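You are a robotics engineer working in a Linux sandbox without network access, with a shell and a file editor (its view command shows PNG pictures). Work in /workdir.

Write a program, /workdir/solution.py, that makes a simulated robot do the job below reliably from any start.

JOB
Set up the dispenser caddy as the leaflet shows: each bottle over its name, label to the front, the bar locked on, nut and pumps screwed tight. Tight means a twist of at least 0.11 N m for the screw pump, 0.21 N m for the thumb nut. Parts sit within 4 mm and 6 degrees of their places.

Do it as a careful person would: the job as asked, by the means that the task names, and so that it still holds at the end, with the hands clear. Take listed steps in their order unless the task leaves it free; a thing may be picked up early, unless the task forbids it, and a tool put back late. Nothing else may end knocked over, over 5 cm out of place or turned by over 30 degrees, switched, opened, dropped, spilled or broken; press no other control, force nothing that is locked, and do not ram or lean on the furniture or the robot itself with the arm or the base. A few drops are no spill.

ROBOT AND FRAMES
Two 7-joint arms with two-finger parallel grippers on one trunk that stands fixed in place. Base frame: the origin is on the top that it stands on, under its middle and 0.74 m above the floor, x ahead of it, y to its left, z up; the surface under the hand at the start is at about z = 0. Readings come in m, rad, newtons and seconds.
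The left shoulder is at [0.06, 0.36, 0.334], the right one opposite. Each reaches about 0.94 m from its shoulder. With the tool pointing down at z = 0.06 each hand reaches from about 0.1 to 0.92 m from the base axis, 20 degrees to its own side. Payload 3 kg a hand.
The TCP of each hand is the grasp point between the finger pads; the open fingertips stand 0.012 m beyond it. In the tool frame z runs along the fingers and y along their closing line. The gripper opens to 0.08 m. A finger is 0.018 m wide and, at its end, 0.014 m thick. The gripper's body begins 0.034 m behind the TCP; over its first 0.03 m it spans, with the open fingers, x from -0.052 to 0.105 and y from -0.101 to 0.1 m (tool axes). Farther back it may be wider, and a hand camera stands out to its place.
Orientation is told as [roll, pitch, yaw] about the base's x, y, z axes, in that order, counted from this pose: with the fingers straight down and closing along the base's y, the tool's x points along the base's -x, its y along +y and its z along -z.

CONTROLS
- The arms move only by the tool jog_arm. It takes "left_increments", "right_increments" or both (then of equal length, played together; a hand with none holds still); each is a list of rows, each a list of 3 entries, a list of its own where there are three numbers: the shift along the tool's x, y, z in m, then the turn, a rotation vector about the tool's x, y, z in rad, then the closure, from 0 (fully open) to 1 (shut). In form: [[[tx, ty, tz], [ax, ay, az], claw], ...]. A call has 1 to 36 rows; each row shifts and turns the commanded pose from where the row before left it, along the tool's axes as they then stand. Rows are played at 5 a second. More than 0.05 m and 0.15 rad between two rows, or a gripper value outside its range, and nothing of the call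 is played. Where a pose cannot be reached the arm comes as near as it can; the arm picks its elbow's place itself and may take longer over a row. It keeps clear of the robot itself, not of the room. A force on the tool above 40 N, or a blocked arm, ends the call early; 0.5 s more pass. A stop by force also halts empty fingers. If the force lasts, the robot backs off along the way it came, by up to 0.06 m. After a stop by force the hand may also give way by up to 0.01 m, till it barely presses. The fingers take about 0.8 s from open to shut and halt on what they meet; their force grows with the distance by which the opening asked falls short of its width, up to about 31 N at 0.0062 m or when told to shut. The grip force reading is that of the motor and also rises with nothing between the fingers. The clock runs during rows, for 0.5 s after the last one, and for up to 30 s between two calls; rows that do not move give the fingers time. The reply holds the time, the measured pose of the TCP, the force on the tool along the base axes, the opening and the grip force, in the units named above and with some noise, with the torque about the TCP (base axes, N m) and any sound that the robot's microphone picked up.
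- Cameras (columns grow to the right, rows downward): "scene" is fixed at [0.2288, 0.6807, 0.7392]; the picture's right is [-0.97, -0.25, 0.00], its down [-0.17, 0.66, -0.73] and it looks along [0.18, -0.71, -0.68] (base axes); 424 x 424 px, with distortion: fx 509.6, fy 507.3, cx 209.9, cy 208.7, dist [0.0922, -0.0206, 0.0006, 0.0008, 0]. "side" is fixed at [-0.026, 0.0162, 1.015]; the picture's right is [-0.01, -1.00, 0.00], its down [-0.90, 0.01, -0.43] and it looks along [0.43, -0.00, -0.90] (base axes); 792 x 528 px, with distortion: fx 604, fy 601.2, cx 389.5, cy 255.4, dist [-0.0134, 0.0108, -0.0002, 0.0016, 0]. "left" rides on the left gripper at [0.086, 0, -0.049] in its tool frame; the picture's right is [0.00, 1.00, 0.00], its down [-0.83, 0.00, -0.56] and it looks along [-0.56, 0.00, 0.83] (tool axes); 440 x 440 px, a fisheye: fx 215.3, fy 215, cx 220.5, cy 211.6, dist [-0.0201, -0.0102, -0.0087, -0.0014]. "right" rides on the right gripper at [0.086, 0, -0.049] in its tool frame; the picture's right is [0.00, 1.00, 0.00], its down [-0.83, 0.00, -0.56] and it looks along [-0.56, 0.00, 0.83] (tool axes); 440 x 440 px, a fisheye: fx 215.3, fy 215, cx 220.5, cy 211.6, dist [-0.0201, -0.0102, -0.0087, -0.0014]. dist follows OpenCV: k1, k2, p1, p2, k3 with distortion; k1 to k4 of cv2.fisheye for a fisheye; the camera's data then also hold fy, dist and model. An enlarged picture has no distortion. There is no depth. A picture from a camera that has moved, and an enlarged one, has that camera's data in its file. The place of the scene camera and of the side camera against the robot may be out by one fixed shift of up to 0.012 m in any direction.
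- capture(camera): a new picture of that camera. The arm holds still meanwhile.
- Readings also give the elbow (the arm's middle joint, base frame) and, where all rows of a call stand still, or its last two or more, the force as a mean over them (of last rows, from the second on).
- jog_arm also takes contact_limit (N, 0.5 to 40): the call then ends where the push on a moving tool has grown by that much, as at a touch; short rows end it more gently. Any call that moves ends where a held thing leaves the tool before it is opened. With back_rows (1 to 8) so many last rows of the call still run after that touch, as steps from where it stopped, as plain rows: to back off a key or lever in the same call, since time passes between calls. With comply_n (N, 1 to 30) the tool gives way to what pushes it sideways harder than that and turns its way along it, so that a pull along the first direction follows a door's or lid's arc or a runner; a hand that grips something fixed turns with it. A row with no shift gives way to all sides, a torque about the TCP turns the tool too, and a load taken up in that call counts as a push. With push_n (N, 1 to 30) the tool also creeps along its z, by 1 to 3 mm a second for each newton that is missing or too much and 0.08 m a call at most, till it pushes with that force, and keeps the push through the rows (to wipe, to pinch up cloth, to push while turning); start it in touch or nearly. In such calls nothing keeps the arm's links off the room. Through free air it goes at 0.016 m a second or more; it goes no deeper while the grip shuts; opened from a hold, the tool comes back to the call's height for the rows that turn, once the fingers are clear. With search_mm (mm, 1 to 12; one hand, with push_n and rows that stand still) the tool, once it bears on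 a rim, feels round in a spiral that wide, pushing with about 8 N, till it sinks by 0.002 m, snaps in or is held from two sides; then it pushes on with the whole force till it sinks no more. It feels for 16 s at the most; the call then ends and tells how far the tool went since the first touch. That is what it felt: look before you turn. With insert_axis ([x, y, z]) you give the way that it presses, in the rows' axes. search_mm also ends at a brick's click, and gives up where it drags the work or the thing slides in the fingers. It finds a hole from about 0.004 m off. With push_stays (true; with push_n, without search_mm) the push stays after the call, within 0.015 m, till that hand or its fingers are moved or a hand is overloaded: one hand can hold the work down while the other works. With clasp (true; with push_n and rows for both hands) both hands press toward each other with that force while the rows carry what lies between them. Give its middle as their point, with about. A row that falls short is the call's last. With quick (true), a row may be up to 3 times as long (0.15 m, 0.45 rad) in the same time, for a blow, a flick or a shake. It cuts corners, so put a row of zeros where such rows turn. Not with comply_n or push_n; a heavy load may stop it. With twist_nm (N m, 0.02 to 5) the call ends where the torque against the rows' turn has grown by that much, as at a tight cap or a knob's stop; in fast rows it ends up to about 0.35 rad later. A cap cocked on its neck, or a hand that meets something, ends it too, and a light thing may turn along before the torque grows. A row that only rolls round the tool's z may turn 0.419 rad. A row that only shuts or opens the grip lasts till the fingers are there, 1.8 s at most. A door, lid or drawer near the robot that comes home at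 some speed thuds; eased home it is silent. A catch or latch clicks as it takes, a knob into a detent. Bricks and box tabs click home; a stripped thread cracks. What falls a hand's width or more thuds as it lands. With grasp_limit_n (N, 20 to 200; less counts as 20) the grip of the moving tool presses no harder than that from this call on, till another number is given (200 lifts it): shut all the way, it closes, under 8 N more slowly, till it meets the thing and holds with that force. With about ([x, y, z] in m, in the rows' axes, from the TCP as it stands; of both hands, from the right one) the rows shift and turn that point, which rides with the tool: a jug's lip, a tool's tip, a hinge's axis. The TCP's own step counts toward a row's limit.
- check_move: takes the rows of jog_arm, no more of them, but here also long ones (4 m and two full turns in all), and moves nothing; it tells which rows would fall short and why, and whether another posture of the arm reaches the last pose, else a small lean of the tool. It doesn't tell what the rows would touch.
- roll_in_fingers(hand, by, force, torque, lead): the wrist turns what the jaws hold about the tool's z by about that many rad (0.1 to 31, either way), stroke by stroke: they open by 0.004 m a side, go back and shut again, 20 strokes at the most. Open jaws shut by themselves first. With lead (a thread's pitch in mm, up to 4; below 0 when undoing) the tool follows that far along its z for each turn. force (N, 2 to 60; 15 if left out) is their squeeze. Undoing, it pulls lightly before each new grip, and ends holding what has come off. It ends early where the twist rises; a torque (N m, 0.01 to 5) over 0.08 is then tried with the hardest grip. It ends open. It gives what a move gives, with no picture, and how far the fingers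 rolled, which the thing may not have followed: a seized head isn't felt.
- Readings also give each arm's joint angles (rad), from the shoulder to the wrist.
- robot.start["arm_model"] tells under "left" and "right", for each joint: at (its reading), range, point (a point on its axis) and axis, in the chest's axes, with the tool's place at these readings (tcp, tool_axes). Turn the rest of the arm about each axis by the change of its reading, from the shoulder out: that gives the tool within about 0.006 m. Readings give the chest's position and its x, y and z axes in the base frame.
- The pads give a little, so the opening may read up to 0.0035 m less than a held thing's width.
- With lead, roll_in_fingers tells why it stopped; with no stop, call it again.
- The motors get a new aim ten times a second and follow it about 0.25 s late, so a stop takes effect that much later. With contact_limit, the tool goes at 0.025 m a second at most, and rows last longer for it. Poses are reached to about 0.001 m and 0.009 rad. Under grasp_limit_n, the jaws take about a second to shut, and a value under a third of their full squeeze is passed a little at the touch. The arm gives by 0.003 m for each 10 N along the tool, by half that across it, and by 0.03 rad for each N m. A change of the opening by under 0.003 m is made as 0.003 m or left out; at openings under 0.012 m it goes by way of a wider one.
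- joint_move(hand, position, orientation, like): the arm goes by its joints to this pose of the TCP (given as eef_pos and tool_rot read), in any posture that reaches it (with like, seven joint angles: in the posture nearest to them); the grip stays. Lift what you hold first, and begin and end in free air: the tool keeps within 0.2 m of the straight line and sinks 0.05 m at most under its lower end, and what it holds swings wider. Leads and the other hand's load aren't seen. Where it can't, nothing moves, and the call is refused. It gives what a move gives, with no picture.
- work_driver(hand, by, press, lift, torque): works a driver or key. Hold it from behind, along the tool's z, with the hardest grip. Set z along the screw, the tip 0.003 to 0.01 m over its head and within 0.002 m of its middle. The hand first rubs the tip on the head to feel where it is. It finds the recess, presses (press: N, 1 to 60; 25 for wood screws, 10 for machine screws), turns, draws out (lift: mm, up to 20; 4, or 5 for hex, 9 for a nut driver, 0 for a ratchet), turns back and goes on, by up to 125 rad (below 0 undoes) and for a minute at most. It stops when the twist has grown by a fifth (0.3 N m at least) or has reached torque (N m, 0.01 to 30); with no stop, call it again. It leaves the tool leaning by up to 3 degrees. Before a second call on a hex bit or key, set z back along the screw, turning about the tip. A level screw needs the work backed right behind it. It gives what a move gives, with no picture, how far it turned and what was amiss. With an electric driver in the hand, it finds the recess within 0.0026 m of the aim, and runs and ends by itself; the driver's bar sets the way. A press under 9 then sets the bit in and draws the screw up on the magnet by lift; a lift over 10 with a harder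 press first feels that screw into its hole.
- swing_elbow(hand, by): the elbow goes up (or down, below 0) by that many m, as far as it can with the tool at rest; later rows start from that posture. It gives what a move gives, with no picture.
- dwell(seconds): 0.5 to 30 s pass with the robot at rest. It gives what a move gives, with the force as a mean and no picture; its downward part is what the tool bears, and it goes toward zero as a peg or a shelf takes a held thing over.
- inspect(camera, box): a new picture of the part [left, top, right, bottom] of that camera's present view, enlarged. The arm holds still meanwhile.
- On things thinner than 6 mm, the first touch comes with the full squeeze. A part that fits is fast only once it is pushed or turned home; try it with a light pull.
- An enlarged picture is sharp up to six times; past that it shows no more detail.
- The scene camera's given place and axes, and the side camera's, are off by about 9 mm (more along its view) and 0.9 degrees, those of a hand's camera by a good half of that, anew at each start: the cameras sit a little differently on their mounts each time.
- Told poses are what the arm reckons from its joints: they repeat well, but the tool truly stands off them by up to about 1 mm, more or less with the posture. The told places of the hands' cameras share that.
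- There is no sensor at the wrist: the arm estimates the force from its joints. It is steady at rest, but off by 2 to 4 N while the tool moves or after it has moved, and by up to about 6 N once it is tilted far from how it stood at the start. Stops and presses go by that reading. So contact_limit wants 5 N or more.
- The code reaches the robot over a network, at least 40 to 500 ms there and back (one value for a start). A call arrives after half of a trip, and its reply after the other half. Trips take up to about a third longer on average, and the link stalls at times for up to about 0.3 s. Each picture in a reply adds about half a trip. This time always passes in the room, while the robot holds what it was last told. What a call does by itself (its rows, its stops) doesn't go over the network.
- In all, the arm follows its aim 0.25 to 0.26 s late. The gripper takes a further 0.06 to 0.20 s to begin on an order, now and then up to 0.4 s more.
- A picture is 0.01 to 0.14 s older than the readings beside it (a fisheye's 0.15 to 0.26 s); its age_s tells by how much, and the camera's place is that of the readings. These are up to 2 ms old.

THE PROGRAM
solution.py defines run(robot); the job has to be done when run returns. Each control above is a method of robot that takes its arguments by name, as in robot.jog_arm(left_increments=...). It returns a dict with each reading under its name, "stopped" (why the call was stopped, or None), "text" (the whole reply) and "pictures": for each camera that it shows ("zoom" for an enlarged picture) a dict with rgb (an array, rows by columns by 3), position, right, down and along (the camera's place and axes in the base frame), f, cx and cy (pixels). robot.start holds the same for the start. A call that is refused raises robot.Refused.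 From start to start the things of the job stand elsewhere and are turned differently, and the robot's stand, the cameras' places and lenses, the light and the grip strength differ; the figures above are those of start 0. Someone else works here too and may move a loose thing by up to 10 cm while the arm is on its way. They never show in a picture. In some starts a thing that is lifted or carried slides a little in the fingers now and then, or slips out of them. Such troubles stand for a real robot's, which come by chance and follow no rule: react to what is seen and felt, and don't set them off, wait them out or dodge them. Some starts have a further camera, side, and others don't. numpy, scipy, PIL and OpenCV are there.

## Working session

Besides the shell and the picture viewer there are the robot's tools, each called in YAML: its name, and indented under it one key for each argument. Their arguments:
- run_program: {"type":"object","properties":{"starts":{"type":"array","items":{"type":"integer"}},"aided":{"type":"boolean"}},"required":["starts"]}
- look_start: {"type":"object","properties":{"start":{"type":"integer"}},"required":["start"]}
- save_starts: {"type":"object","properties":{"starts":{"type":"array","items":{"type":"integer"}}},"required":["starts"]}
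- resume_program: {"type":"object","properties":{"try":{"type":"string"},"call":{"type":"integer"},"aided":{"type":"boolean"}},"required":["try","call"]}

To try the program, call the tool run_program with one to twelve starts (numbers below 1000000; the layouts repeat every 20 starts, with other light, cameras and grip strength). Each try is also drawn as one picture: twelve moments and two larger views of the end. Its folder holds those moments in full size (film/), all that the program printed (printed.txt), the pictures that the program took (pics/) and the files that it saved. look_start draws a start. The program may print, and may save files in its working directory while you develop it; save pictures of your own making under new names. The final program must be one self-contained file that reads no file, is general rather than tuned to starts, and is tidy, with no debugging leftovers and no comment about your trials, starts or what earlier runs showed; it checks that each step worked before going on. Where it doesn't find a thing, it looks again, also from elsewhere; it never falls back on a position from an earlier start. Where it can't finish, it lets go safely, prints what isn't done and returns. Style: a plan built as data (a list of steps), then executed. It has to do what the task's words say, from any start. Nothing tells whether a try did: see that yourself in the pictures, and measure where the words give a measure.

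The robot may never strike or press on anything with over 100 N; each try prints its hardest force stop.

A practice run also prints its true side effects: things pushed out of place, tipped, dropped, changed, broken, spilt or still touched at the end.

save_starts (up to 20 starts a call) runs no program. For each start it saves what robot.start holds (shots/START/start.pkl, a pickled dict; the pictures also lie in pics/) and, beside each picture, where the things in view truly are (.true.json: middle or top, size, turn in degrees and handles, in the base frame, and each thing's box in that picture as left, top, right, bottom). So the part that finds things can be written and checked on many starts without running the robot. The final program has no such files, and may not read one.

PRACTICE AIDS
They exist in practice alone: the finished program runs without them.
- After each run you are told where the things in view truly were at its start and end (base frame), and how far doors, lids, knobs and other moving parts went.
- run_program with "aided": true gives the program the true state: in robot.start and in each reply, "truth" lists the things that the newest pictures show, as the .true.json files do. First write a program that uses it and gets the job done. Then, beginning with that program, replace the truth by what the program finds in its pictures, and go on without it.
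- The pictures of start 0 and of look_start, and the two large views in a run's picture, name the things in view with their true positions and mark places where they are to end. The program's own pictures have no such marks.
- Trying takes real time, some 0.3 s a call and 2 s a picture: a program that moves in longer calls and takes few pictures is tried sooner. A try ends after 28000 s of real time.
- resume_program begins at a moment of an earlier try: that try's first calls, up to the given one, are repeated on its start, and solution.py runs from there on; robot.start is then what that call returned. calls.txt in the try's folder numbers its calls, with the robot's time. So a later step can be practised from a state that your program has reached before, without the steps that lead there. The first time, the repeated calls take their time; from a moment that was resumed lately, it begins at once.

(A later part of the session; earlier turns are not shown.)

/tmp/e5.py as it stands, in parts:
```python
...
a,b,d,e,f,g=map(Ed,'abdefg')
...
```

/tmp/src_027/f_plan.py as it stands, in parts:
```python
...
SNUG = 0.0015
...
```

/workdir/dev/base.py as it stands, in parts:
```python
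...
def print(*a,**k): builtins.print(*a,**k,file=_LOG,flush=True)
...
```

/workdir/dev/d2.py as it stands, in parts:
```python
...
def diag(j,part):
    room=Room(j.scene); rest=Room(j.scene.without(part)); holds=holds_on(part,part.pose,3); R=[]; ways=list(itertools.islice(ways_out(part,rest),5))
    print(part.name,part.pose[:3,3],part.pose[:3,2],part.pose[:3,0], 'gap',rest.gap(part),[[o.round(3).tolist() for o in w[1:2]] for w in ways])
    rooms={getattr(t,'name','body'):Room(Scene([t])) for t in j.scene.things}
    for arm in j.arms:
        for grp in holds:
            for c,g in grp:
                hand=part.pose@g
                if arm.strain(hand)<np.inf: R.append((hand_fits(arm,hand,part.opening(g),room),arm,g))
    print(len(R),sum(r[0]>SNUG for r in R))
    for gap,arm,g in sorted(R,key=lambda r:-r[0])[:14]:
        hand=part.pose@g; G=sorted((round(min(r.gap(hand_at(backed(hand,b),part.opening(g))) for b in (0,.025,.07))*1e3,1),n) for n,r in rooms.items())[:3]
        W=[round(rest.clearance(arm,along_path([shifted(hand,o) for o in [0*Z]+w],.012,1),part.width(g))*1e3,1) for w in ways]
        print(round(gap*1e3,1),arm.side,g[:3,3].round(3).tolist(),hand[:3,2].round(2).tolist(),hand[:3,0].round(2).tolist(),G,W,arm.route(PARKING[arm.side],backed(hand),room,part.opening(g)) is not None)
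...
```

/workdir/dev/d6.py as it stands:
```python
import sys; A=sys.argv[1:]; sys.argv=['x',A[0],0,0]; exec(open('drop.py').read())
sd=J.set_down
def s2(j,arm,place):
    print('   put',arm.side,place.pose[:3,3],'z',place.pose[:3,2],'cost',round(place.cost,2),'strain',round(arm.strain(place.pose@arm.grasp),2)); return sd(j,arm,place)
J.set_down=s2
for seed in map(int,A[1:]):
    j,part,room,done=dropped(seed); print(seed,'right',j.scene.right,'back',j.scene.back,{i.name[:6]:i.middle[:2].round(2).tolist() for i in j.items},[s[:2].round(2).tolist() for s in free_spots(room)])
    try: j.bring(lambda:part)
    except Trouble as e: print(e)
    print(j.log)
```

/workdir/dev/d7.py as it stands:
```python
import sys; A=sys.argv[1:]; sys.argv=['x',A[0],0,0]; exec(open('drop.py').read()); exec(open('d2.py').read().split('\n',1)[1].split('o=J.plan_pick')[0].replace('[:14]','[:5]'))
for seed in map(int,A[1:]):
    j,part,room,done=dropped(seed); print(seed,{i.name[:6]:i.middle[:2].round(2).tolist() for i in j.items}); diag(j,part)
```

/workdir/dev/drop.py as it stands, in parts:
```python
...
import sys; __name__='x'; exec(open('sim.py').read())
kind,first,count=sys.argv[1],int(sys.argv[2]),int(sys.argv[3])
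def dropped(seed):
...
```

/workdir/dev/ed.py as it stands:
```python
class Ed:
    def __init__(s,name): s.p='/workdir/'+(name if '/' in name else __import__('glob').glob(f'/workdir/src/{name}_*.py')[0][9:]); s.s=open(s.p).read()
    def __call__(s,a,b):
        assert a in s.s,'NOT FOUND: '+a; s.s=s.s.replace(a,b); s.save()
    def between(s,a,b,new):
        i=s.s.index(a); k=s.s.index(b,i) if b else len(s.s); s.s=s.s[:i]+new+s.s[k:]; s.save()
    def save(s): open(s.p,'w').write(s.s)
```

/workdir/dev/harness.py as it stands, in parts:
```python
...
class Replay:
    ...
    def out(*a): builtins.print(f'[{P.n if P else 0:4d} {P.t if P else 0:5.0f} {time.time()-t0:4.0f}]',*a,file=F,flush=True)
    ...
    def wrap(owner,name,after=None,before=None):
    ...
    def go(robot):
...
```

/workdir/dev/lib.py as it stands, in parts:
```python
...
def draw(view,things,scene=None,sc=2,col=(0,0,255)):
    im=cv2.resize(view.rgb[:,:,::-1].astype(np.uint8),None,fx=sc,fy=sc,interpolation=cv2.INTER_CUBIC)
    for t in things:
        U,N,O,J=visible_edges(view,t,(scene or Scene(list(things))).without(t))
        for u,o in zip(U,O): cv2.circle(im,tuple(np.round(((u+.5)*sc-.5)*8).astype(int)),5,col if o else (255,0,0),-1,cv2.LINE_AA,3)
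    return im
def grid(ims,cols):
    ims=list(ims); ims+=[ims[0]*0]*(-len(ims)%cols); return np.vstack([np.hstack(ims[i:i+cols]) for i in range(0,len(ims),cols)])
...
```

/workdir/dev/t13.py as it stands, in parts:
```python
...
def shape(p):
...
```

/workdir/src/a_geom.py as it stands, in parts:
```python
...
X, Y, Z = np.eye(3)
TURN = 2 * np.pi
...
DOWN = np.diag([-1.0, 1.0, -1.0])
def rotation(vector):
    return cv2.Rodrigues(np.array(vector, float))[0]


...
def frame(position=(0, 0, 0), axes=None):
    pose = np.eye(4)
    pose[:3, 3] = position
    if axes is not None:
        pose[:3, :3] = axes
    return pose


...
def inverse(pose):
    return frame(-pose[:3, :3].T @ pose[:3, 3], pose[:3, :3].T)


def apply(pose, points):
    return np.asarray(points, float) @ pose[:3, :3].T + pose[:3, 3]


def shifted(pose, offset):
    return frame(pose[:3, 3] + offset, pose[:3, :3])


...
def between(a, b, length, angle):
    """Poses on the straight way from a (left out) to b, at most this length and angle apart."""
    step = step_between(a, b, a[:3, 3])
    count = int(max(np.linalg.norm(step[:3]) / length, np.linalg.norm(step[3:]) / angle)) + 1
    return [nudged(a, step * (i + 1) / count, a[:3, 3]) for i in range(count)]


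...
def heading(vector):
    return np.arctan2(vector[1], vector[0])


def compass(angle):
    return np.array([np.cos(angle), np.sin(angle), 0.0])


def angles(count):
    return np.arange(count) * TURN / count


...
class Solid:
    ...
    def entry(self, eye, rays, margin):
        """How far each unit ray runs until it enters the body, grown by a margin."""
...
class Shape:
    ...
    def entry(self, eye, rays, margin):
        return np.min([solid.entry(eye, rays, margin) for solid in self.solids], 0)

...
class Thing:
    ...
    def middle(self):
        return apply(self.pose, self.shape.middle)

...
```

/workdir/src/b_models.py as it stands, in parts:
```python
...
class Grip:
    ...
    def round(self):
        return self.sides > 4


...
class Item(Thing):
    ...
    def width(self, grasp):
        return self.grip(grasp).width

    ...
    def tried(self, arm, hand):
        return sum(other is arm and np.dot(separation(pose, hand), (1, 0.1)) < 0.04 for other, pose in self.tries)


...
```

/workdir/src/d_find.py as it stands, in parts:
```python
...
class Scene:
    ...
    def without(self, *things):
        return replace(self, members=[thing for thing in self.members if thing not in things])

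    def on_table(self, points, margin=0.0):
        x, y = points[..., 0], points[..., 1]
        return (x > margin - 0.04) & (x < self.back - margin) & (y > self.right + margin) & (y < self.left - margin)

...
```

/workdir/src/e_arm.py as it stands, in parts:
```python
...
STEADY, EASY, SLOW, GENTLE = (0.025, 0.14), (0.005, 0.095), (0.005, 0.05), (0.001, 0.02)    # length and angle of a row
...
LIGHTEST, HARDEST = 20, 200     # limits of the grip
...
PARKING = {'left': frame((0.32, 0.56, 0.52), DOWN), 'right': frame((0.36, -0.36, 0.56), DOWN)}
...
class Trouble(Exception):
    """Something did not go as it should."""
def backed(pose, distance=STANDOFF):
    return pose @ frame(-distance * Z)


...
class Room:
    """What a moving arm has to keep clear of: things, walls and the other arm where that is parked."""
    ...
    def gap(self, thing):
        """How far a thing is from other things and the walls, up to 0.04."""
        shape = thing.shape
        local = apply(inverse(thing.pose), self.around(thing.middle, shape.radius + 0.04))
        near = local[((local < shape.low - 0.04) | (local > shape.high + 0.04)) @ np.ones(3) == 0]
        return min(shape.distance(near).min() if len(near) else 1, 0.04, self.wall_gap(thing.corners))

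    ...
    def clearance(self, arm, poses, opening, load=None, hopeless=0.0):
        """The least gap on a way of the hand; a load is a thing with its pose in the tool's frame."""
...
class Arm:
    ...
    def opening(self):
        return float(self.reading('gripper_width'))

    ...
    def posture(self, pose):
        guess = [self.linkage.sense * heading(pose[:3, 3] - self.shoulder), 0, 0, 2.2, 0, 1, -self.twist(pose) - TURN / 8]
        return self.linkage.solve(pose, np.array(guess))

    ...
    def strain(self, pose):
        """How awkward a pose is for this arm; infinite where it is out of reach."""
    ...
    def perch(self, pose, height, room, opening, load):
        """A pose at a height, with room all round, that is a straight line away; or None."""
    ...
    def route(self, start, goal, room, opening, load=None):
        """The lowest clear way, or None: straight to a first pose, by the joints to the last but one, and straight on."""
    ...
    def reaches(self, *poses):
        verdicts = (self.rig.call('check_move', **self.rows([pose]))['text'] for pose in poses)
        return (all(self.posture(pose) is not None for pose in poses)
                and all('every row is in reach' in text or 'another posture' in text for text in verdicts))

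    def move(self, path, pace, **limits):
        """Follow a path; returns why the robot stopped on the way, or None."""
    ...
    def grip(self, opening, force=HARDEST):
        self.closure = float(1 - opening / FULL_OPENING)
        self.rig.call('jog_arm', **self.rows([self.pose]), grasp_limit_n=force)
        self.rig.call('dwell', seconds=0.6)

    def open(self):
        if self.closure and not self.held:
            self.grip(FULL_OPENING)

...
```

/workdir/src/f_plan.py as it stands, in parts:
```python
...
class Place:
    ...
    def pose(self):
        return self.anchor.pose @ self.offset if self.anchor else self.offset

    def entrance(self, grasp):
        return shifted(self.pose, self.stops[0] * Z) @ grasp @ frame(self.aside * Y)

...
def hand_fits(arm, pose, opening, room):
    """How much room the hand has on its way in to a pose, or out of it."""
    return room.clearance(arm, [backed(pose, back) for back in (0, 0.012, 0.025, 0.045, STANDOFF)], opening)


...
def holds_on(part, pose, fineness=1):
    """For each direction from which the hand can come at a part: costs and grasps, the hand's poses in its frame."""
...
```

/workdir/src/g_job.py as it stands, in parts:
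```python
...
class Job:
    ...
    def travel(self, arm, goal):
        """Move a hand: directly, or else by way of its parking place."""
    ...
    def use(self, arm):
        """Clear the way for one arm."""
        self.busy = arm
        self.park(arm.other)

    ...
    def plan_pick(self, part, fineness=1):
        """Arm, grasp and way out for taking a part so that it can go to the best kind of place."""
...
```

```bash
cd /workdir/dev && export OMP_NUM_THREADS=1; sed -i 's/round(min(r.gap(hand_at(backed(hand,b),part.opening(g))) for b in (0,.025,.07))\*1e3,1)/round(float(min(r.gap(hand_at(backed(hand,b),part.opening(g))) for b in (0,.025,.07)))*1e3,1)/; s/round(rest.clearance(arm,along_path(\[shifted(hand,o) for o in \[0\*Z\]+w\],.012,1),part.width(g))\*1e3,1)/round(float(rest.clearance(arm,along_path([shifted(hand,o) for o in [0*Z]+w],.012,1),part.width(g)))*1e3,1)/' d2.py; python3 d7.py bottle 154 | cut -c1-250; (timeout 520 python3 drop.py nut 200 40 > /tmp/s1.txt 2>&1 & timeout 520 python3 drop.py bar 240 40 > /tmp/s2.txt 2>&1; wait); for f in /tmp/s1.txt /tmp/s2.txt; do cat $f | grep -c "^[0-9]* OK";  cat $f | grep -v "^[0-9]* OK" | cut -c1-260; done
```

```text
154 {'leafle': [0.63, 0.1], 'caddy': [0.38, 0.04], 'pump s': [0.41, -0.28], 'shampo': [0.31, -0.04], 'body w': [0.46, 0.23], 'bar': [0.25, 0.02], 'pump': [0.39, -0.21], 'nut': [0.26, -0.15]}
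shampoo bottle [ 0.32 -0.1   0.02] [-0.08  1.    0.  ] [ 0.  0. -1.] gap 0.017201232691186917 [[], [[-0.002, 0.02, 0.003]], [[0.002, -0.02, 0.003]], [[0.017, 0.01, 0.003]], [[0.01, 0.017, 0.003]]]
2144 71
5.5 right [-0.023, 0.0, 0.054] [0.03, -0.34, -0.94] [0.07, -0.94, 0.34] [(5.5, 'shampoo bottle'), (7.0, 'caddy'), (17.4, 'bar')] [14.2, 7.8, -0.7, 6.7, 9.1] True
5.5 left [-0.023, 0.0, 0.056] [0.03, -0.42, -0.91] [-0.07, 0.9, -0.42] [(5.5, 'shampoo bottle'), (6.3, 'caddy'), (14.7, 'bar')] [13.8, -0.1, 3.7, 7.7, 3.0] True
5.5 left [-0.023, 0.0, 0.054] [0.03, -0.34, -0.94] [-0.07, 0.94, -0.34] [(5.5, 'shampoo bottle'), (7.0, 'caddy'), (17.4, 'bar')] [14.2, 7.8, -0.7, 9.1, 9.1] True
5.5 right [-0.023, 0.0, 0.056] [0.03, -0.42, -0.91] [0.07, -0.9, 0.42] [(5.5, 'shampoo bottle'), (6.3, 'caddy'), (17.3, 'bar')] [13.8, -0.1, 3.7, 6.7, 3.0] True
5.4 left [-0.022, 0.0, 0.058] [0.04, -0.5, -0.87] [-0.07, 0.86, -0.5] [(5.4, 'caddy'), (5.5, 'shampoo bottle'), (8.7, 'bar')] [12.1, -0.1, 7.9, 1.1, -5.7] True
3
201 FAIL {'there is no way to take the nut and put '} [0.31 0.   0.01] z[-0.63  0.77  0.  ] gap 5 92s FINE FINE FINE FINE FINE FINE FINE
204 FAIL {'there is no way to take the nut and put '} [ 0.27 -0.07  0.01] z[ 0. -0. -1.] gap 34 273s FINE FINE FINE FINE FINE FINE FINE
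205 ok {'[ 0.25 -0.03  0.08]', 'the nut does not stay in its place'} [0.26 0.   0.01] z[0.23 0.97 0.  ] gap 39 71s nut:r30>TABLE15 nut:r0>TABLE0 nut:r0>TABLE0 nut:r15>TABLE0 nut:r15>TABLE15 nut:r0>TABLE0 nut:r0>TABLE0 nut:r30>TABLE15 nut:r30>cadd60
19
241 FAIL {'there is no way to take the bar and put '} [0.41 0.07 0.  ] z[0. 0. 1.] gap 2 17s FINE FINE FINE FINE FINE FINE FINE
243 FAIL {'there is no way to take the bar and put '} [0.48 0.13 0.  ] z[0. 0. 1.] gap 6 17s FINE FINE FINE FINE FINE FINE FINE
244 FAIL {'there is no way to take the bar and put '} [0.24 0.1  0.  ] z[0. 0. 1.] gap 1 17s FINE FINE FINE FINE FINE FINE FINE
248 FAIL {'there is no way to take the bar and put '} [ 0.28 -0.08  0.  ] z[0. 0. 1.] gap 8 16s FINE FINE FINE FINE FINE FINE FINE
250 FAIL {'there is no way to take the bar and put '} [0.1  0.11 0.  ] z[0. 0. 1.] gap 10 18s FINE FINE FINE FINE FINE FINE FINE
251 FAIL {'there is no way to take the bar and put '} [0.11 0.03 0.  ] z[0. 0. 1.] gap 32 16s FINE FINE FINE FINE FINE FINE FINE
253 FAIL {'there is no way to take the bar and put '} [0.33 0.08 0.  ] z[0. 0. 1.] gap 24 24s FINE FINE FINE FINE FINE FINE FINE
255 FAIL {'there is no way to take the bar and put '} [ 0.14 -0.01  0.  ] z[0. 0. 1.] gap 17 16s FINE FINE FINE FINE FINE FINE FINE
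258 FAIL {'there is no way to take the bar and put '} [ 0.31 -0.02  0.  ] z[0. 0. 1.] gap 15 16s FINE FINE FINE FINE FINE FINE FINE
261 FAIL {'there is no way to take the bar and put '} [0.42 0.03 0.  ] z[0. 0. 1.] gap 3 17s FINE FINE FINE FINE FINE FINE FINE
262 FAIL {'there is no way to take the bar and put '} [0.5  0.01 0.  ] z[0. 0. 1.] gap 12 17s FINE FINE FINE FINE FINE FINE FINE
264 FAIL {'there is no way to take the bar and put '} [0.24 0.07 0.  ] z[0. 0. 1.] gap 1 17s FINE FINE FINE FINE FINE FINE FINE
265 FAIL {'there is no way to take the bar and put '} [0.12 0.04 0.  ] z[0. 0. 1.] gap 30 19s FINE FINE FINE FINE FINE FINE FINE
268 FAIL {'there is no way to take the bar and put '} [ 0.3  -0.04  0.  ] z[0. 0. 1.] gap 4 17s FINE FINE FINE FINE FINE FINE FINE
270 FAIL {'there is no way to take the bar and put '} [0.05 0.11 0.  ] z[0. 0. 1.] gap 29 18s FINE FINE FINE FINE FINE FINE FINE
272 FAIL {'there is no way to take the bar and put '} [0.35 0.05 0.  ] z[0. 0. 1.] gap 4 20s FINE FINE FINE FINE FINE FINE FINE
273 FAIL {'there is no way to take the bar and put '} [0.08 0.09 0.  ] z[0. 0. 1.] gap 28 17s FINE FINE FINE FINE FINE FINE FINE
276 FAIL {'there is no way to take the bar and put '} [0.14 0.14 0.  ] z[0. 0. 1.] gap 24 44s FINE FINE FINE FINE FINE FINE FINE
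277 FAIL {'there is no way to take the bar and put '} [0.28 0.12 0.  ] z[0. 0. 1.] gap 3 16s FINE FINE FINE FINE FINE FINE FINE
278 FAIL {'there is no way to take the bar and put '} [ 0.3  -0.01  0.  ] z[0. 0. 1.] gap 8 16s FINE FINE FINE FINE FINE FINE FINE
279 FAIL {'there is no way to take the bar and put '} [ 0.14 -0.12  0.  ] z[0. 0. 1.] gap 16 21s FINE FINE FINE FINE FINE FINE FINE
```

```bash
cd /workdir/dev && export OMP_NUM_THREADS=1; cat > d8.py <<'EOF'
import sys; A=sys.argv[1:]; sys.argv=['x',A[0],0,0]; exec(open('drop.py').read()); import collections
w=way_to_place; C=collections.Counter()
def way_to_place(arm,part,grasp,start,place,room):
    r=w(arm,part,grasp,start,place,room); hand=place.pose@grasp
    why='ok' if r else 'gap' if room.clearance(arm,between(hand,place.entrance(grasp),.015,1),part.width(grasp))<=SNUG else 'fits' if hand_fits(arm,hand,part.opening(grasp),room)<=SNUG else 'back' if arm.posture(backed(hand)) is None else 'route' + ('-start' if arm.perch(start,.26,room,part.width(grasp),Thing(part.shape,inverse(grasp))) is None else '')
    if r: why+=str([arm.posture(p) is not None for p in (part.pose@grasp,start,hand)])
    C[(why,arm.side,tuple(place.pose[:3,3].round(2).tolist()),round(float(place.pose[2,2]),1),round(float(place.cost)))]+=1; return r
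for seed in map(int,A[1:]):
    j,part,room,done=dropped(seed); C.clear(); t=time.time()
    if A[0]=='pump': part.goals=[j.necks['shampoo']]
    try: Job.plan_pick(j,part)
    except Trouble as e: print(e)
    print(seed,round(time.time()-t),*C.items(),sep='\n  ')
EOF
python3 d8.py bottle 154 | cut -c1-200 & python3 d8.py nut 204 201 > /tmp/s2.txt; wait; cat /tmp/s2.txt | cut -c1-200
```

```text
154
  1
  (('ok[True, True, True]', 'left', (0.46, 0.48, 0.0), 1.0, 0), 1)
there is no way to take the nut and put it down
204
  38
there is no way to take the nut and put it down
201
  13
```

```bash
cd /workdir/dev && export OMP_NUM_THREADS=1; python3 d7.py nut 204 201 | cut -c1-250 & python3 d6.py nut 205 > /tmp/s2.txt; wait; cat /tmp/s2.txt | cut -c1-300
```

```text
204 {'leafle': [0.52, 0.13], 'caddy': [0.33, 0.06], 'pump s': [0.38, -0.2], 'pump': [0.35, -0.14], 'nut': [0.27, -0.07]}
nut [ 0.27 -0.07  0.02] [ 0. -0. -1.] [0.93 0.36 0.  ] gap 0.03375757211543167 [[], [[-0.0, 0.0, 0.023]], [[0.02, 0.0, 0.003]], [[0.017, 0.01, 0.003]], [[0.01, 0.017, 0.003]]]
10856 245
5.8 left [-0.002, -0.001, 0.003] [0.42, 0.01, -0.91] [-0.91, -0.02, -0.42] [(5.8, 'nut'), (18.9, 'pump stand'), (21.0, 'caddy')] [21.6, 20.8, 8.6, 8.7, 12.2] True
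5.8 left [-0.001, -0.0, 0.005] [0.34, 0.01, -0.94] [-0.94, -0.02, -0.34] [(5.8, 'nut'), (19.2, 'pump stand'), (19.9, 'caddy')] [18.3, 18.0, 4.6, 4.9, 9.2] True
5.8 left [-0.002, -0.001, 0.003] [0.34, 0.01, -0.94] [-0.94, -0.02, -0.34] [(5.8, 'nut'), (20.2, 'pump stand'), (21.3, 'caddy')] [18.5, 18.9, 5.8, 6.0, 9.2] True
5.8 left [-0.003, -0.001, -0.001] [0.34, 0.01, -0.94] [-0.94, -0.02, -0.34] [(5.8, 'nut'), (21.0, 'pump stand'), (22.2, 'caddy')] [19.3, 20.4, 6.8, 6.9, 10.5] True
5.8 left [-0.002, -0.001, 0.005] [0.17, 0.0, -0.98] [-0.98, -0.02, -0.17] [(5.8, 'nut'), (14.4, 'caddy'), (14.4, 'pump stand')] [13.0, 13.5, -0.7, -0.9, 2.4] True
201 {'leafle': [0.61, 0.16], 'caddy': [0.36, 0.08], 'pump s': [0.42, -0.21], 'pump': [0.43, -0.15], 'nut': [0.31, 0.0]}
nut [ 0.32 -0.    0.01] [-0.63  0.77  0.  ] [-0.77 -0.63  0.  ] gap 0.005337858917209717 [[], [[-0.013, 0.015, 0.003]], [[0.0, 0.02, 0.003]], [[-0.01, 0.017, 0.003]], [[-0.017, 0.01, 0.003]]]
4023 0
-10.4 left [0.003, 0.009, 0.017] [0.42, 0.01, -0.91] [-0.54, 0.8, -0.24] [(-10.4, 'caddy'), (4.2, 'body'), (5.8, 'nut')] [-10.5, -10.4, -10.4, -10.4, -10.4] True
-10.4 left [0.003, 0.009, 0.017] [0.42, 0.01, -0.91] [0.54, -0.8, 0.24] [(-10.4, 'caddy'), (4.2, 'body'), (5.8, 'nut')] [-10.5, -10.4, -10.4, -10.4, -10.4] True
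-10.4 right [0.003, 0.009, 0.017] [0.42, 0.01, -0.91] [0.54, -0.8, 0.24] [(-10.4, 'caddy'), (4.2, 'body'), (5.8, 'nut')] [-10.5, -10.4, -10.4, -10.4, -10.4] True
-10.5 left [0.003, 0.008, 0.018] [0.47, -0.06, -0.88] [0.5, -0.8, 0.32] [(-10.5, 'caddy'), (3.4, 'body'), (5.8, 'nut')] [-10.4, -10.4, -10.4, -10.4, -10.4] True
-10.5 right [0.003, 0.008, 0.018] [0.47, -0.06, -0.88] [0.5, -0.8, 0.32] [(-10.5, 'caddy'), (3.4, 'body'), (5.8, 'nut')] [-10.4, -10.4, -10.4, -10.4, -10.4] True
205 right -0.58 back 0.7438589861474573 {'leafle': [0.64, 0.08], 'caddy': [0.41, 0.1], 'pump s': [0.45, -0.16], 'pump': [0.45, -0.09], 'nut': [0.26, 0.0]} [[0.36, 0.39], [0.47, 0.44], [0.35, 0.52], [0.25, -0.13], [0.56, -0.46], [0.34, -0.48]]
   !no IK right [ 0.25 -0.03  0.08]
   put right [ 0.56 -0.46  0.02] z [ 0.97 -0.   -0.26] cost 30.0 strain 0.34
   put right [ 0.56 -0.46  0.01] z [-0.71  0.71  0.  ] cost 30.0 strain 0.21
   put right [ 0.56 -0.46  0.01] z [-1.  0.  0.] cost 30.0 strain 0.21
   put right [ 0.56 -0.46  0.02] z [-0.97  0.   -0.26] cost 30.0 strain 0.21
   put right [ 0.56 -0.46  0.01] z [-1.  0.  0.] cost 30.0 strain 0.33
   put right [ 0.56 -0.46  0.01] z [-0.71  0.71  0.  ] cost 30.0 strain 0.21
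   put right [ 0.56 -0.46  0.01] z [-0.71  0.71  0.  ] cost 30.0 strain 0.21
the nut does not stay in its place
['nut:r30>TABLE15', 'nut:r0>TABLE0', 'nut:r0>TABLE0', 'nut:r15>TABLE0', 'nut:r15>TABLE15', 'nut:r0>TABLE0', 'nut:r0>TABLE0']
```

```bash
cd /workdir/dev && cat > /tmp/e1.py <<'EOF'
from ed import Ed
f=Ed('f')
f('''def way_to_place(arm,''','''def ways_along(part, arms, room):
    """Shifts along the table that leave a part easier to take, the best first."""
    grasps = [group[:4][-1][1] for group in holds_on(part, part.pose)]

    def ease(shift):
        hands = [(arm, shifted(part.pose, shift) @ grasp, part.opening(grasp)) for arm in arms for grasp in grasps]
        return sum(1 / (1 + arm.strain(hand)) for arm, hand, opening in hands
                   if arm.strain(hand) < np.inf and room.clearance(arm, [hand], opening) > 0.004)

    allowed, rated = min(room.gap(part), 0.003) - 0.002, []
    for direction in map(compass, angles(16)):
        for step in range(1, 16):
            moved = Thing(part.shape, shifted(part.pose, 0.008 * step * direction))
            if room.gap(moved) < allowed or not room.scene.on_table(moved.corners, 0.04).all():
                break
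            if step % 5 == 0:
                rated.append((ease(0.008 * step * direction) / (20 + step), 0.008 * step * direction))
    return [shift for merit, shift in sorted(rated, key=lambda pair: -pair[0]) if merit > 0]


def touches_on(part):
    """Poses of the hand in which its shut fingertips rest on top of a part."""
    above = [apply(part.pose, grip.spot) + 0.1 * Z for grip in part.grips if grip.width == part.grips[0].width]
    tops = [point - part.entry(point, -Z[None], 0)[0] * Z for point in above]
    for yaw, lean in itertools.product(angles(12), (0, -0.3, 0.3, -0.55, 0.55)):
        axes = rotation(yaw * Z) @ rotation(lean * Y) @ DOWN
        tip = axes @ (-0.009 * np.sign(round(axes[2, 0], 3)), 0, 0.012)
        for top in tops:
            yield frame(top - tip, axes)


def way_to_place(arm,''')
e=Ed('e')
e('''    def let_go(self):''','''    def draw(self, hand, shift):
        """Go in from where the hand stands ready, press the fingertips on what is there and draw it along."""
        self.move([backed(hand, 0.01), backed(hand, -0.006)], SLOW, contact_limit=7)
        self.go([shifted(self.pose, shift)], SLOW, push_n=8)
        self.go([backed(self.pose)], SLOW)

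    def let_go(self):''')
g=Ed('g')
g('''        if fineness == 1:
            return self.plan_pick(part, 3)
        raise Trouble(f'there is no way to take the {part.name} and put it down')
''','''        return None

    def draw_out(self, part):
        """Slide a part that lies where it cannot be taken into the open."""
        room = Room(self.scene.without(part))
        touches = [(arm.strain(hand) + 20 * np.hypot(*(hand[:3, 3] - part.middle)[:2]) + part.tried(arm, hand), arm, hand)
                   for hand in touches_on(part) for arm in self.arms]
        touches = [(arm, hand) for cost, arm, hand in sorted(touches, key=lambda touch: touch[0])
                   if cost < np.inf and hand_fits(arm, hand, 0, room) > SNUG]
        for shift, (arm, hand) in itertools.product(ways_along(part, self.arms, room)[:8], touches[:30]):
            end = shifted(hand, shift)
            if (room.clearance(arm, between(hand, end, 0.015, 1) + [backed(end)], 0) > SNUG
                    and arm.route(PARKING[arm.side], backed(hand), Room(self.scene), 0)):
                self.use(arm)
                if arm.reaches(hand, end, backed(end)):
                    part.tries.append((arm, hand))
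                    arm.grip(0, LIGHTEST)
                    self.travel(arm, backed(hand))
                    arm.draw(hand, shift)
                    part.pose = shifted(part.pose, shift)
                    return
        raise Trouble(f'there is no way to take the {part.name} and put it down')
''')
g("def plan_pick(self, part, fineness=1):","def plan_pick(self, part, fineness):")
g("so that it can go to the best kind of place.","so that it can go to the best kind of place, or None.")
g('''            arm, grasp, way_out = self.plan_pick(part)
''','''            plan = self.plan_pick(part, 1) or self.plan_pick(part, 3)
            if not plan:
                self.draw_out(part)
                continue
            arm, grasp, way_out = plan
''')
g("for rest in part.rests if abs(rest[2, 2]) < 0.5 for roll in angles(part.sides)]","for rest in part.rests if -0.5 < rest[2, 2] < 0.5 or rest[2, 2] < -0.99\n                  for roll in angles(part.sides)]")
g('''        slanted = [(0, arm, frame(part.spot, rotation(side * Z) @ rotation(lean * Y) @ DOWN))
                   for arm in self.arms for side in angles(part.sides) for lean in (-TURN / 8, TURN / 8)]
''','''        slanted = [(10 * (np.cos(lean) < 0), arm, backed(frame(part.spot, rotation(side * Z) @ rotation(lean * Y) @ DOWN), 0.005))
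                   for arm in self.arms for side in angles(part.sides) for lean in angles(4) + TURN / 8]
''')
f("if abs(hand[2, 1]) < 0.3 and hand[2, 0] > -0.3]","if abs(hand[2, 1]) < 0.3 and hand[2, 0] > -0.3 > hand[2, 2]]")
s=Ed('dev/sim.py')
s('''        if f>1: j.log.append('FINE'); return Job.plan_pick(j,part,f)
        t=time.time(); r=Job.plan_pick(j,part); gp''','''        if f>1: j.log.append('FINE')
        t=time.time(); r=Job.plan_pick(j,part,f)
        if not r: return
        gp''')
s("    def set_down(j,arm,place):","""    def draw_out(j,part):
        p=part.pose; j.rig.robot.target=0; t=time.time(); Job.draw_out(j,part); j.log.append(f'DRAW{np.linalg.norm(p[:3,3]-part.pose[:3,3])*100:.0f}({time.time()-t:.0f}s)')
    def set_down(j,arm,place):""")
s("        if q is None: print(","        if q is None: 0 and print(")
h=Ed('dev/harness.py')
h("lambda r,j,part,*a:out('PICK'","lambda r,j,part,*a:out('NO PICK',part.name) if not r else out('PICK'")
h("    wrap(J,'set_down',","    wrap(g['Arm'],'draw',lambda r,arm,hand,sh:out('DRAW',arm.side,hand[:3,3].round(3),hand[:3,2].round(2),(sh*1e3).round()))\n    wrap(J,'set_down',")
EOF
PYTHONPATH=. python3 /tmp/e1.py; grep -n "def entry" -A12 ../src/a_geom.py | head -16
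export OMP_NUM_THREADS=1; (timeout 560 python3 drop.py nut 200 40 > /tmp/s1.txt 2>&1 & timeout 560 python3 drop.py bar 240 40 > /tmp/s2.txt 2>&1; wait); for f in /tmp/s1.txt /tmp/s2.txt; do cat $f | grep -c "^[0-9]* OK";  cat $f | grep  "FAIL\|ok\|DRAW\|Err" | cut -c1-200; done
```

```text
150:    def entry(self, eye, rays, margin):
151-        """How far each unit ray runs until it enters the body, grown by a margin."""
152-        depth = np.full(len(rays), np.inf)
153-        towards = self.middle - eye
154-        near = np.flatnonzero(towards @ towards - (rays @ towards) ** 2 < (self.radius + 2 * abs(margin)) ** 2)
155-        rate = rays[near] @ self.normals.T + 1e-12
156-        crossing = (margin - self.normals @ eye - self.offsets) / rate
157-        enter = np.where(rate < 0, crossing, -np.inf).max(1)
158-        leave = np.where(rate > 0, crossing, np.inf).min(1)
159-        depth[near] = np.where((enter < leave) & (enter > 0), enter, np.inf)
160-        return depth
161-
162-    def edges(self):
--
236:    def entry(self, eye, rays, margin):
237-        return np.min([solid.entry(eye, rays, margin) for solid in self.solids], 0)
4
201 FAIL {'there is no way to take the nut and put '} [0.31 0.   0.01] z[-0.63  0.77  0.  ] gap 5 187s FINE FINE FINE FINE FINE FINE FINE
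16
241 FAIL {'there is no way to take the bar and put '} [0.41 0.07 0.  ] z[0. 0. 1.] gap 2 23s FINE FINE FINE FINE FINE FINE FINE
243 FAIL {'there is no way to take the bar and put '} [0.48 0.13 0.  ] z[0. 0. 1.] gap 6 21s FINE FINE FINE FINE FINE FINE FINE
244 FAIL {'there is no way to take the bar and put '} [0.24 0.1  0.  ] z[0. 0. 1.] gap 1 21s FINE FINE FINE FINE FINE FINE FINE
248 FAIL {'there is no way to take the bar and put '} [ 0.28 -0.08  0.  ] z[0. 0. 1.] gap 8 21s FINE FINE FINE FINE FINE FINE FINE
250 FAIL {'the bar does not stay in its place'} [0.1  0.11 0.  ] z[0. 0. 1.] gap 10 187s FINE DRAW4(1s) FINE DRAW4(1s) FINE DRAW4(1s) FINE DRAW4(1s) FINE DRAW4(1s) FINE DRAW4(1s) FINE DRAW4(1s) FINE D
251 OK 5s FINE DRAW4(1s) bar:r0>cadd0
253 OK 6s FINE DRAW8(1s) bar:l0>cadd0
255 OK 5s FINE DRAW4(1s) bar:l0>cadd0
258 FAIL {'there is no way to take the bar and put '} [ 0.31 -0.02  0.  ] z[0. 0. 1.] gap 15 23s FINE FINE FINE FINE FINE FINE FINE
261 FAIL {'there is no way to take the bar and put '} [0.42 0.03 0.  ] z[0. 0. 1.] gap 3 23s FINE FINE FINE FINE FINE FINE FINE
262 FAIL {'there is no way to take the bar and put '} [0.5  0.01 0.  ] z[0. 0. 1.] gap 12 21s FINE FINE FINE FINE FINE FINE FINE
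264 FAIL {'there is no way to take the bar and put '} [0.24 0.07 0.  ] z[0. 0. 1.] gap 1 21s FINE FINE FINE FINE FINE FINE FINE
```

```bash
cd /workdir/dev && export OMP_NUM_THREADS=1; cat > d9.py <<'EOF'
import sys; A=sys.argv[1:]; sys.argv=['x',A[0],0,0]; exec(open('drop.py').read())
ims=[]
for seed in map(int,A[1:]):
    j,part,room,done=dropped(seed); W=ways_along(part,j.arms,room); T=list(touches_on(part))
    G=[hand_fits(a,h,0,room) for h in T for a in j.arms if a.strain(h)<np.inf]
    print(seed,'ways',len(W),[(w[:2]*100).round().tolist() for w in W[:4]],'touch',len(G),sum(g>SNUG for g in G),round(max(G)*1e3,1))
    im=np.full((380,400,3),255,np.uint8); px=lambda p:np.c_[200-(p[:,1]-part.middle[1])*700,190-(p[:,0]-part.middle[0])*700].astype(int)
    P=room.points[room.points[:,2]<.25]
    for u,z in zip(px(P),P[:,2]): cv2.circle(im,tuple(map(int,u)),1,(200,200,200) if z<.03 else (80,80,80),-1)
    for u in px(apply(part.pose,part.shape.skin)): cv2.circle(im,tuple(map(int,u)),1,(0,0,255),-1)
    cv2.putText(im,str(seed),(5,20),0,.6,(255,0,0)); ims.append(im)
cv2.imwrite('v/a.png',grid(ims,4))
EOF
python3 d9.py bar 241 243 244 248 250 258 261 262; python3 - <<'EOF'
import subprocess,shutil
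shutil.copy('v/a.png','v/b.png')
EOF
python3 d9.py nut 201
```

```text
241 ways 0 [] touch 291 2 1.7
243 ways 0 [] touch 291 2 3.5
244 ways 0 [] touch 300 4 4.5
248 ways 0 [] touch 295 29 14.8
250 ways 3 [[-0.0, -4.0], [2.0, -4.0], [-2.0, -4.0]] touch 255 13 15.4
258 ways 0 [] touch 300 65 22.8
261 ways 0 [] touch 300 0 -1.5
262 ways 0 [] touch 295 2 7.3
201 ways 0 [] touch 200 10 12.6
```

View /workdir/dev/v/b.png

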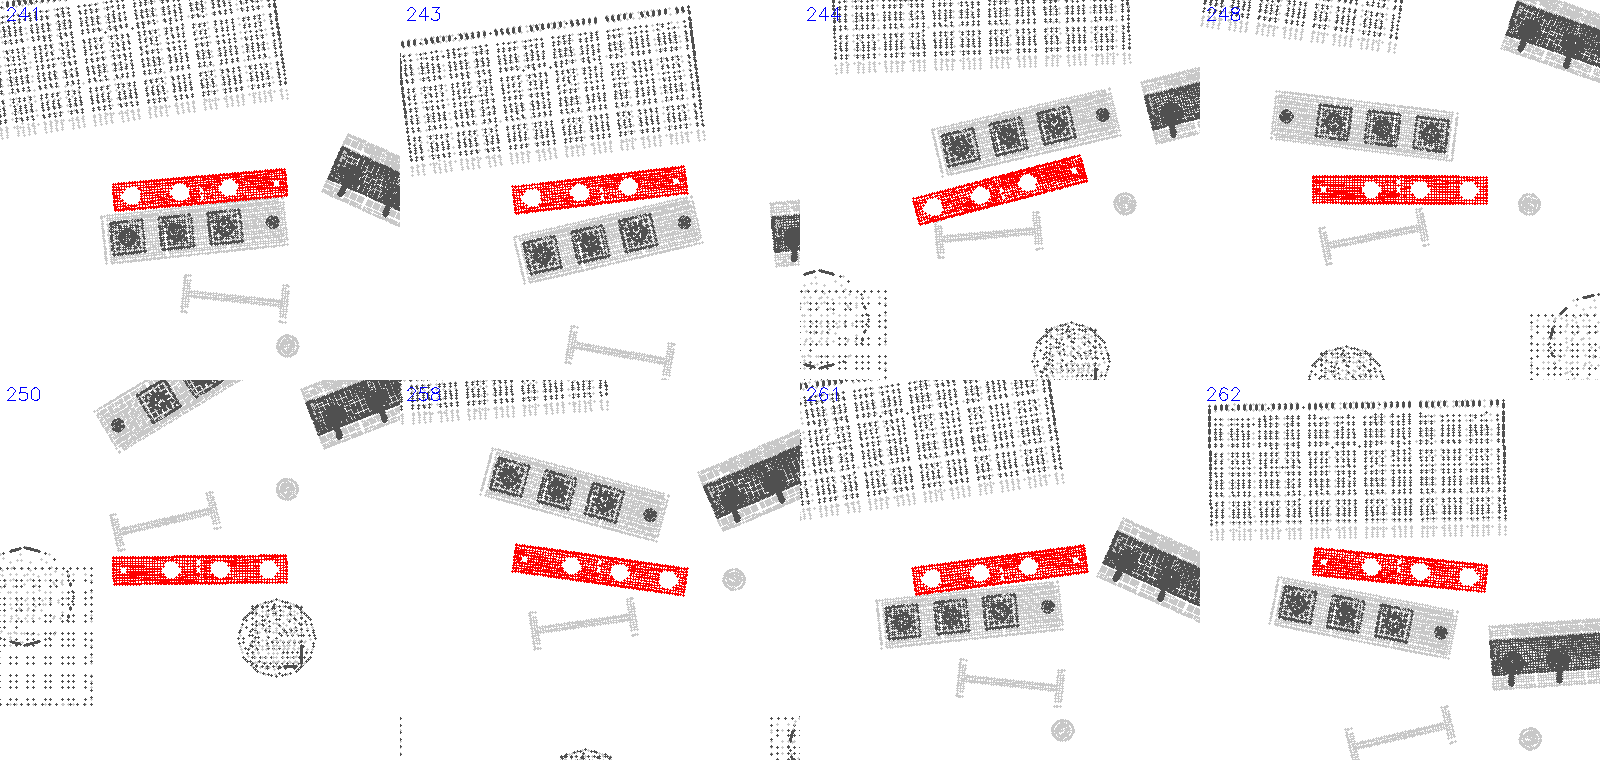

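```bash
cd /workdir/dev && cat > /tmp/e1.py <<'EOF'
from ed import Ed
f=Ed('f')
f.between("def ways_along(","def touches_on(",'''def ways_along(part, arms, room):
    """Shifts along the table that leave a part easier to take, the best first."""
    grasps = [grasp for group in holds_on(part, part.pose) for _, grasp in group[3::4]]
    grasps = grasps[::len(grasps) // 30 + 1]

    def ease(shift):
        hands = [(arm, shifted(part.pose, shift) @ grasp, part.opening(grasp)) for arm in arms for grasp in grasps]
        return sum(1 / (1 + arm.strain(hand)) for arm, hand, opening in hands
                   if arm.strain(hand) < np.inf and room.clearance(arm, [hand], opening) > 0.004)

    allowed, present, rated = min(room.gap(part), 0.003) - 0.002, ease(0 * Z), []
    for direction in heading(part.pose[:3, 0] if abs(part.pose[2, 2]) > 0.5 else part.pose[:3, 2]) + angles(16):
        for step in range(1, 36):
            shift = 0.008 * step * compass(direction)
            moved = Thing(part.shape, shifted(part.pose, shift))
            if room.gap(moved) < allowed or not room.scene.on_table(moved.corners, 0.04).all():
                break
            if step % 5 == 0:
                rated.append(((ease(shift) - present) / (15 + step), shift))
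    return [shift for merit, shift in sorted(rated, key=lambda pair: -pair[0]) if merit > 0]


''')
f("itertools.product(angles(12), (0, -0.3, 0.3, -0.55, 0.55))","itertools.product(angles(24), (0, -0.25, 0.25, -0.5, 0.5))")
EOF
PYTHONPATH=. python3 /tmp/e1.py; sed -i 's/^ATTEMPTS.*//;' /dev/null; sed -i "s/^kind,first,count=/ATTEMPTS=0\nkind,first,count=/" drop.py; sed -i 's/^ATTEMPTS=0/ATTEMPTS=0 if sys.argv[1] in("bar","nut") else -2/' drop.py
export OMP_NUM_THREADS=1; (timeout 560 python3 drop.py nut 200 40 > /tmp/s1.txt 2>&1 & timeout 560 python3 drop.py bar 240 40 > /tmp/s2.txt 2>&1; wait); for f in /tmp/s1.txt /tmp/s2.txt; do cat $f | grep -c "^[0-9]* OK";  cat $f | grep  "FAIL\|ok\|DRAW\|Err" | cut -c1-170; done
```

```text
5
201 OK 33s FINE DRAW16(2s) nut:l30>cadd60
205 FAIL {'the nut does not stay in its place'} [0.26 0.   0.01] z[0.23 0.97 0.  ] gap 39 283s nut:r30>TABLE30 nut:r0>TABLE0 nut:r0>TABLE0 nut:r30>TABLE30 nut:r15>TABLE15
206 FAIL {'there is no way to take the nut and put '} [ 0.48 -0.03  0.01] z[0. 0. 1.] gap 1 69s FINE FINE
207 FAIL {'there is no way to take the nut and put '} [ 0.29 -0.12  0.01] z[ 0.  0. -1.] gap 8 76s FINE FINE
32
241 OK 6s FINE DRAW12(2s) bar:l0>cadd0
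243 FAIL {'there is no way to take the bar and put '} [0.48 0.13 0.  ] z[0. 0. 1.] gap 6 8s FINE FINE
244 FAIL {'there is no way to take the bar and put '} [0.24 0.1  0.  ] z[0. 0. 1.] gap 1 7s FINE FINE
248 OK 6s FINE DRAW28(2s) bar:r0>cadd0
250 OK 14s FINE DRAW4(1s) FINE DRAW16(1s) FINE DRAW8(2s) bar:l0>cadd0
251 OK 6s FINE DRAW12(2s) bar:r0>cadd0
253 OK 8s FINE DRAW12(2s) bar:l0>cadd0
255 OK 6s FINE DRAW4(2s) bar:l0>cadd0
258 OK 6s FINE DRAW28(2s) bar:l0>cadd0
261 OK 6s FINE DRAW16(2s) bar:l0>cadd0
262 FAIL {'there is no way to take the bar and put '} [0.5  0.01 0.  ] z[0. 0. 1.] gap 12 8s FINE FINE
264 FAIL {'there is no way to take the bar and put '} [0.24 0.07 0.  ] z[0. 0. 1.] gap 1 10s FINE DRAW8(1s) FINE FINE
265 OK 6s FINE DRAW4(2s) bar:r0>cadd0
268 OK 9s FINE DRAW8(2s) bar:l0>TABLE0 bar:l0>cadd0
270 FAIL {'there is no way to take the bar and put '} [0.05 0.11 0.  ] z[0. 0. 1.] gap 29 6s FINE FINE
272 FAIL {'there is no way to take the bar and put '} [0.35 0.05 0.  ] z[0. 0. 1.] gap 4 33s FINE FINE
273 OK 6s FINE DRAW8(1s) bar:r0>cadd0
276 FAIL {'there is no way to take the bar and put '} [0.14 0.14 0.  ] z[0. 0. 1.] gap 24 16s FINE FINE
277 OK 7s FINE DRAW28(2s) bar:l0>cadd0
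278 OK 6s FINE DRAW12(2s) bar:l0>cadd0
279 FAIL {'there is no way to take the bar and put '} [ 0.14 -0.12  0.  ] z[0. 0. 1.] gap 16 9s FINE FINEsed: couldn't edit /dev/null: not a regular file
```

```bash
cd /workdir/dev && export OMP_NUM_THREADS=1; head -9 /tmp/s1.txt | cut -c1-150; timeout 400 python3 d6.py nut 205 > /tmp/s2.txt & python3 d9.py nut 205 206 207 204; wait; cat /tmp/s2.txt | cut -c1-200
```

```text
200 OK 4s nut:r45>cadd45
201 OK 33s FINE DRAW16(2s) nut:l30>cadd60
202 OK 2s nut:r45>cadd45
203 OK 3s nut:r45>cadd45
204 OK 84s nut:l15(18s)>TABLE15 nut:l45(19s)>TABLE30 nut:l15>TABLE15 nut:l30>cadd60
205 FAIL {'the nut does not stay in its place'} [0.26 0.   0.01] z[0.23 0.97 0.  ] gap 39 283s nut:r30>TABLE30 nut:r0>TABLE0 nut:r0>TABLE0 nut:r30>TAB
206 FAIL {'there is no way to take the nut and put '} [ 0.48 -0.03  0.01] z[0. 0. 1.] gap 1 69s FINE FINE
207 FAIL {'there is no way to take the nut and put '} [ 0.29 -0.12  0.01] z[ 0.  0. -1.] gap 8 76s FINE FINE
205 ways 28 [[-4.0, -1.0], [-8.0, -1.0], [-3.0, -2.0], [-4.0, 1.0]] touch 381 162 28.2
206 ways 9 [[-4.0, 28.0], [-3.0, 24.0], [-12.0, 21.0], [-14.0, 24.0]] touch 400 0 -3.1
207 ways 22 [[-12.0, 16.0], [-8.0, 1.0], [-8.0, -2.0], [-9.0, 13.0]] touch 400 4 5.5
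204 ways 25 [[-7.0, 3.0], [-8.0, 0.0], [-11.0, 5.0], [-7.0, -3.0]] touch 400 32 19.9
205 right -0.58 back 0.7438589861474573 {'leafle': [0.64, 0.08], 'caddy': [0.41, 0.1], 'pump s': [0.45, -0.16], 'pump': [0.45, -0.09], 'nut': [0.26, 0.0]} [[0.36, 0.39], [0.47, 0.44], [0.35, 0.52], [0
   put right [ 0.56 -0.46  0.01] z [-0.71  0.71  0.  ] cost 1.42 strain 0.81
   put right [ 0.56 -0.46  0.01] z [-0.71  0.71  0.  ] cost 1.42 strain 0.21
   put right [ 0.56 -0.46  0.01] z [-0.71  0.71  0.  ] cost 1.42 strain 0.21
   put right [ 0.34 -0.48  0.01] z [0.71 0.71 0.  ] cost 1.41 strain 0.71
   put right [ 0.56 -0.46  0.01] z [-0.71  0.71  0.  ] cost 1.42 strain 0.33
   put right [ 0.56 -0.46  0.01] z [-0.71  0.71  0.  ] cost 1.42 strain 0.81
   put right [ 0.56 -0.46  0.01] z [-0.71  0.71  0.  ] cost 1.42 strain 0.81
the nut does not stay in its place
['nut:r30>TABLE30', 'nut:r0>TABLE0', 'nut:r0>TABLE0', 'nut:r30>TABLE30', 'nut:r15>TABLE15', 'nut:r30>TABLE30', 'nut:r30>TABLE30']
```

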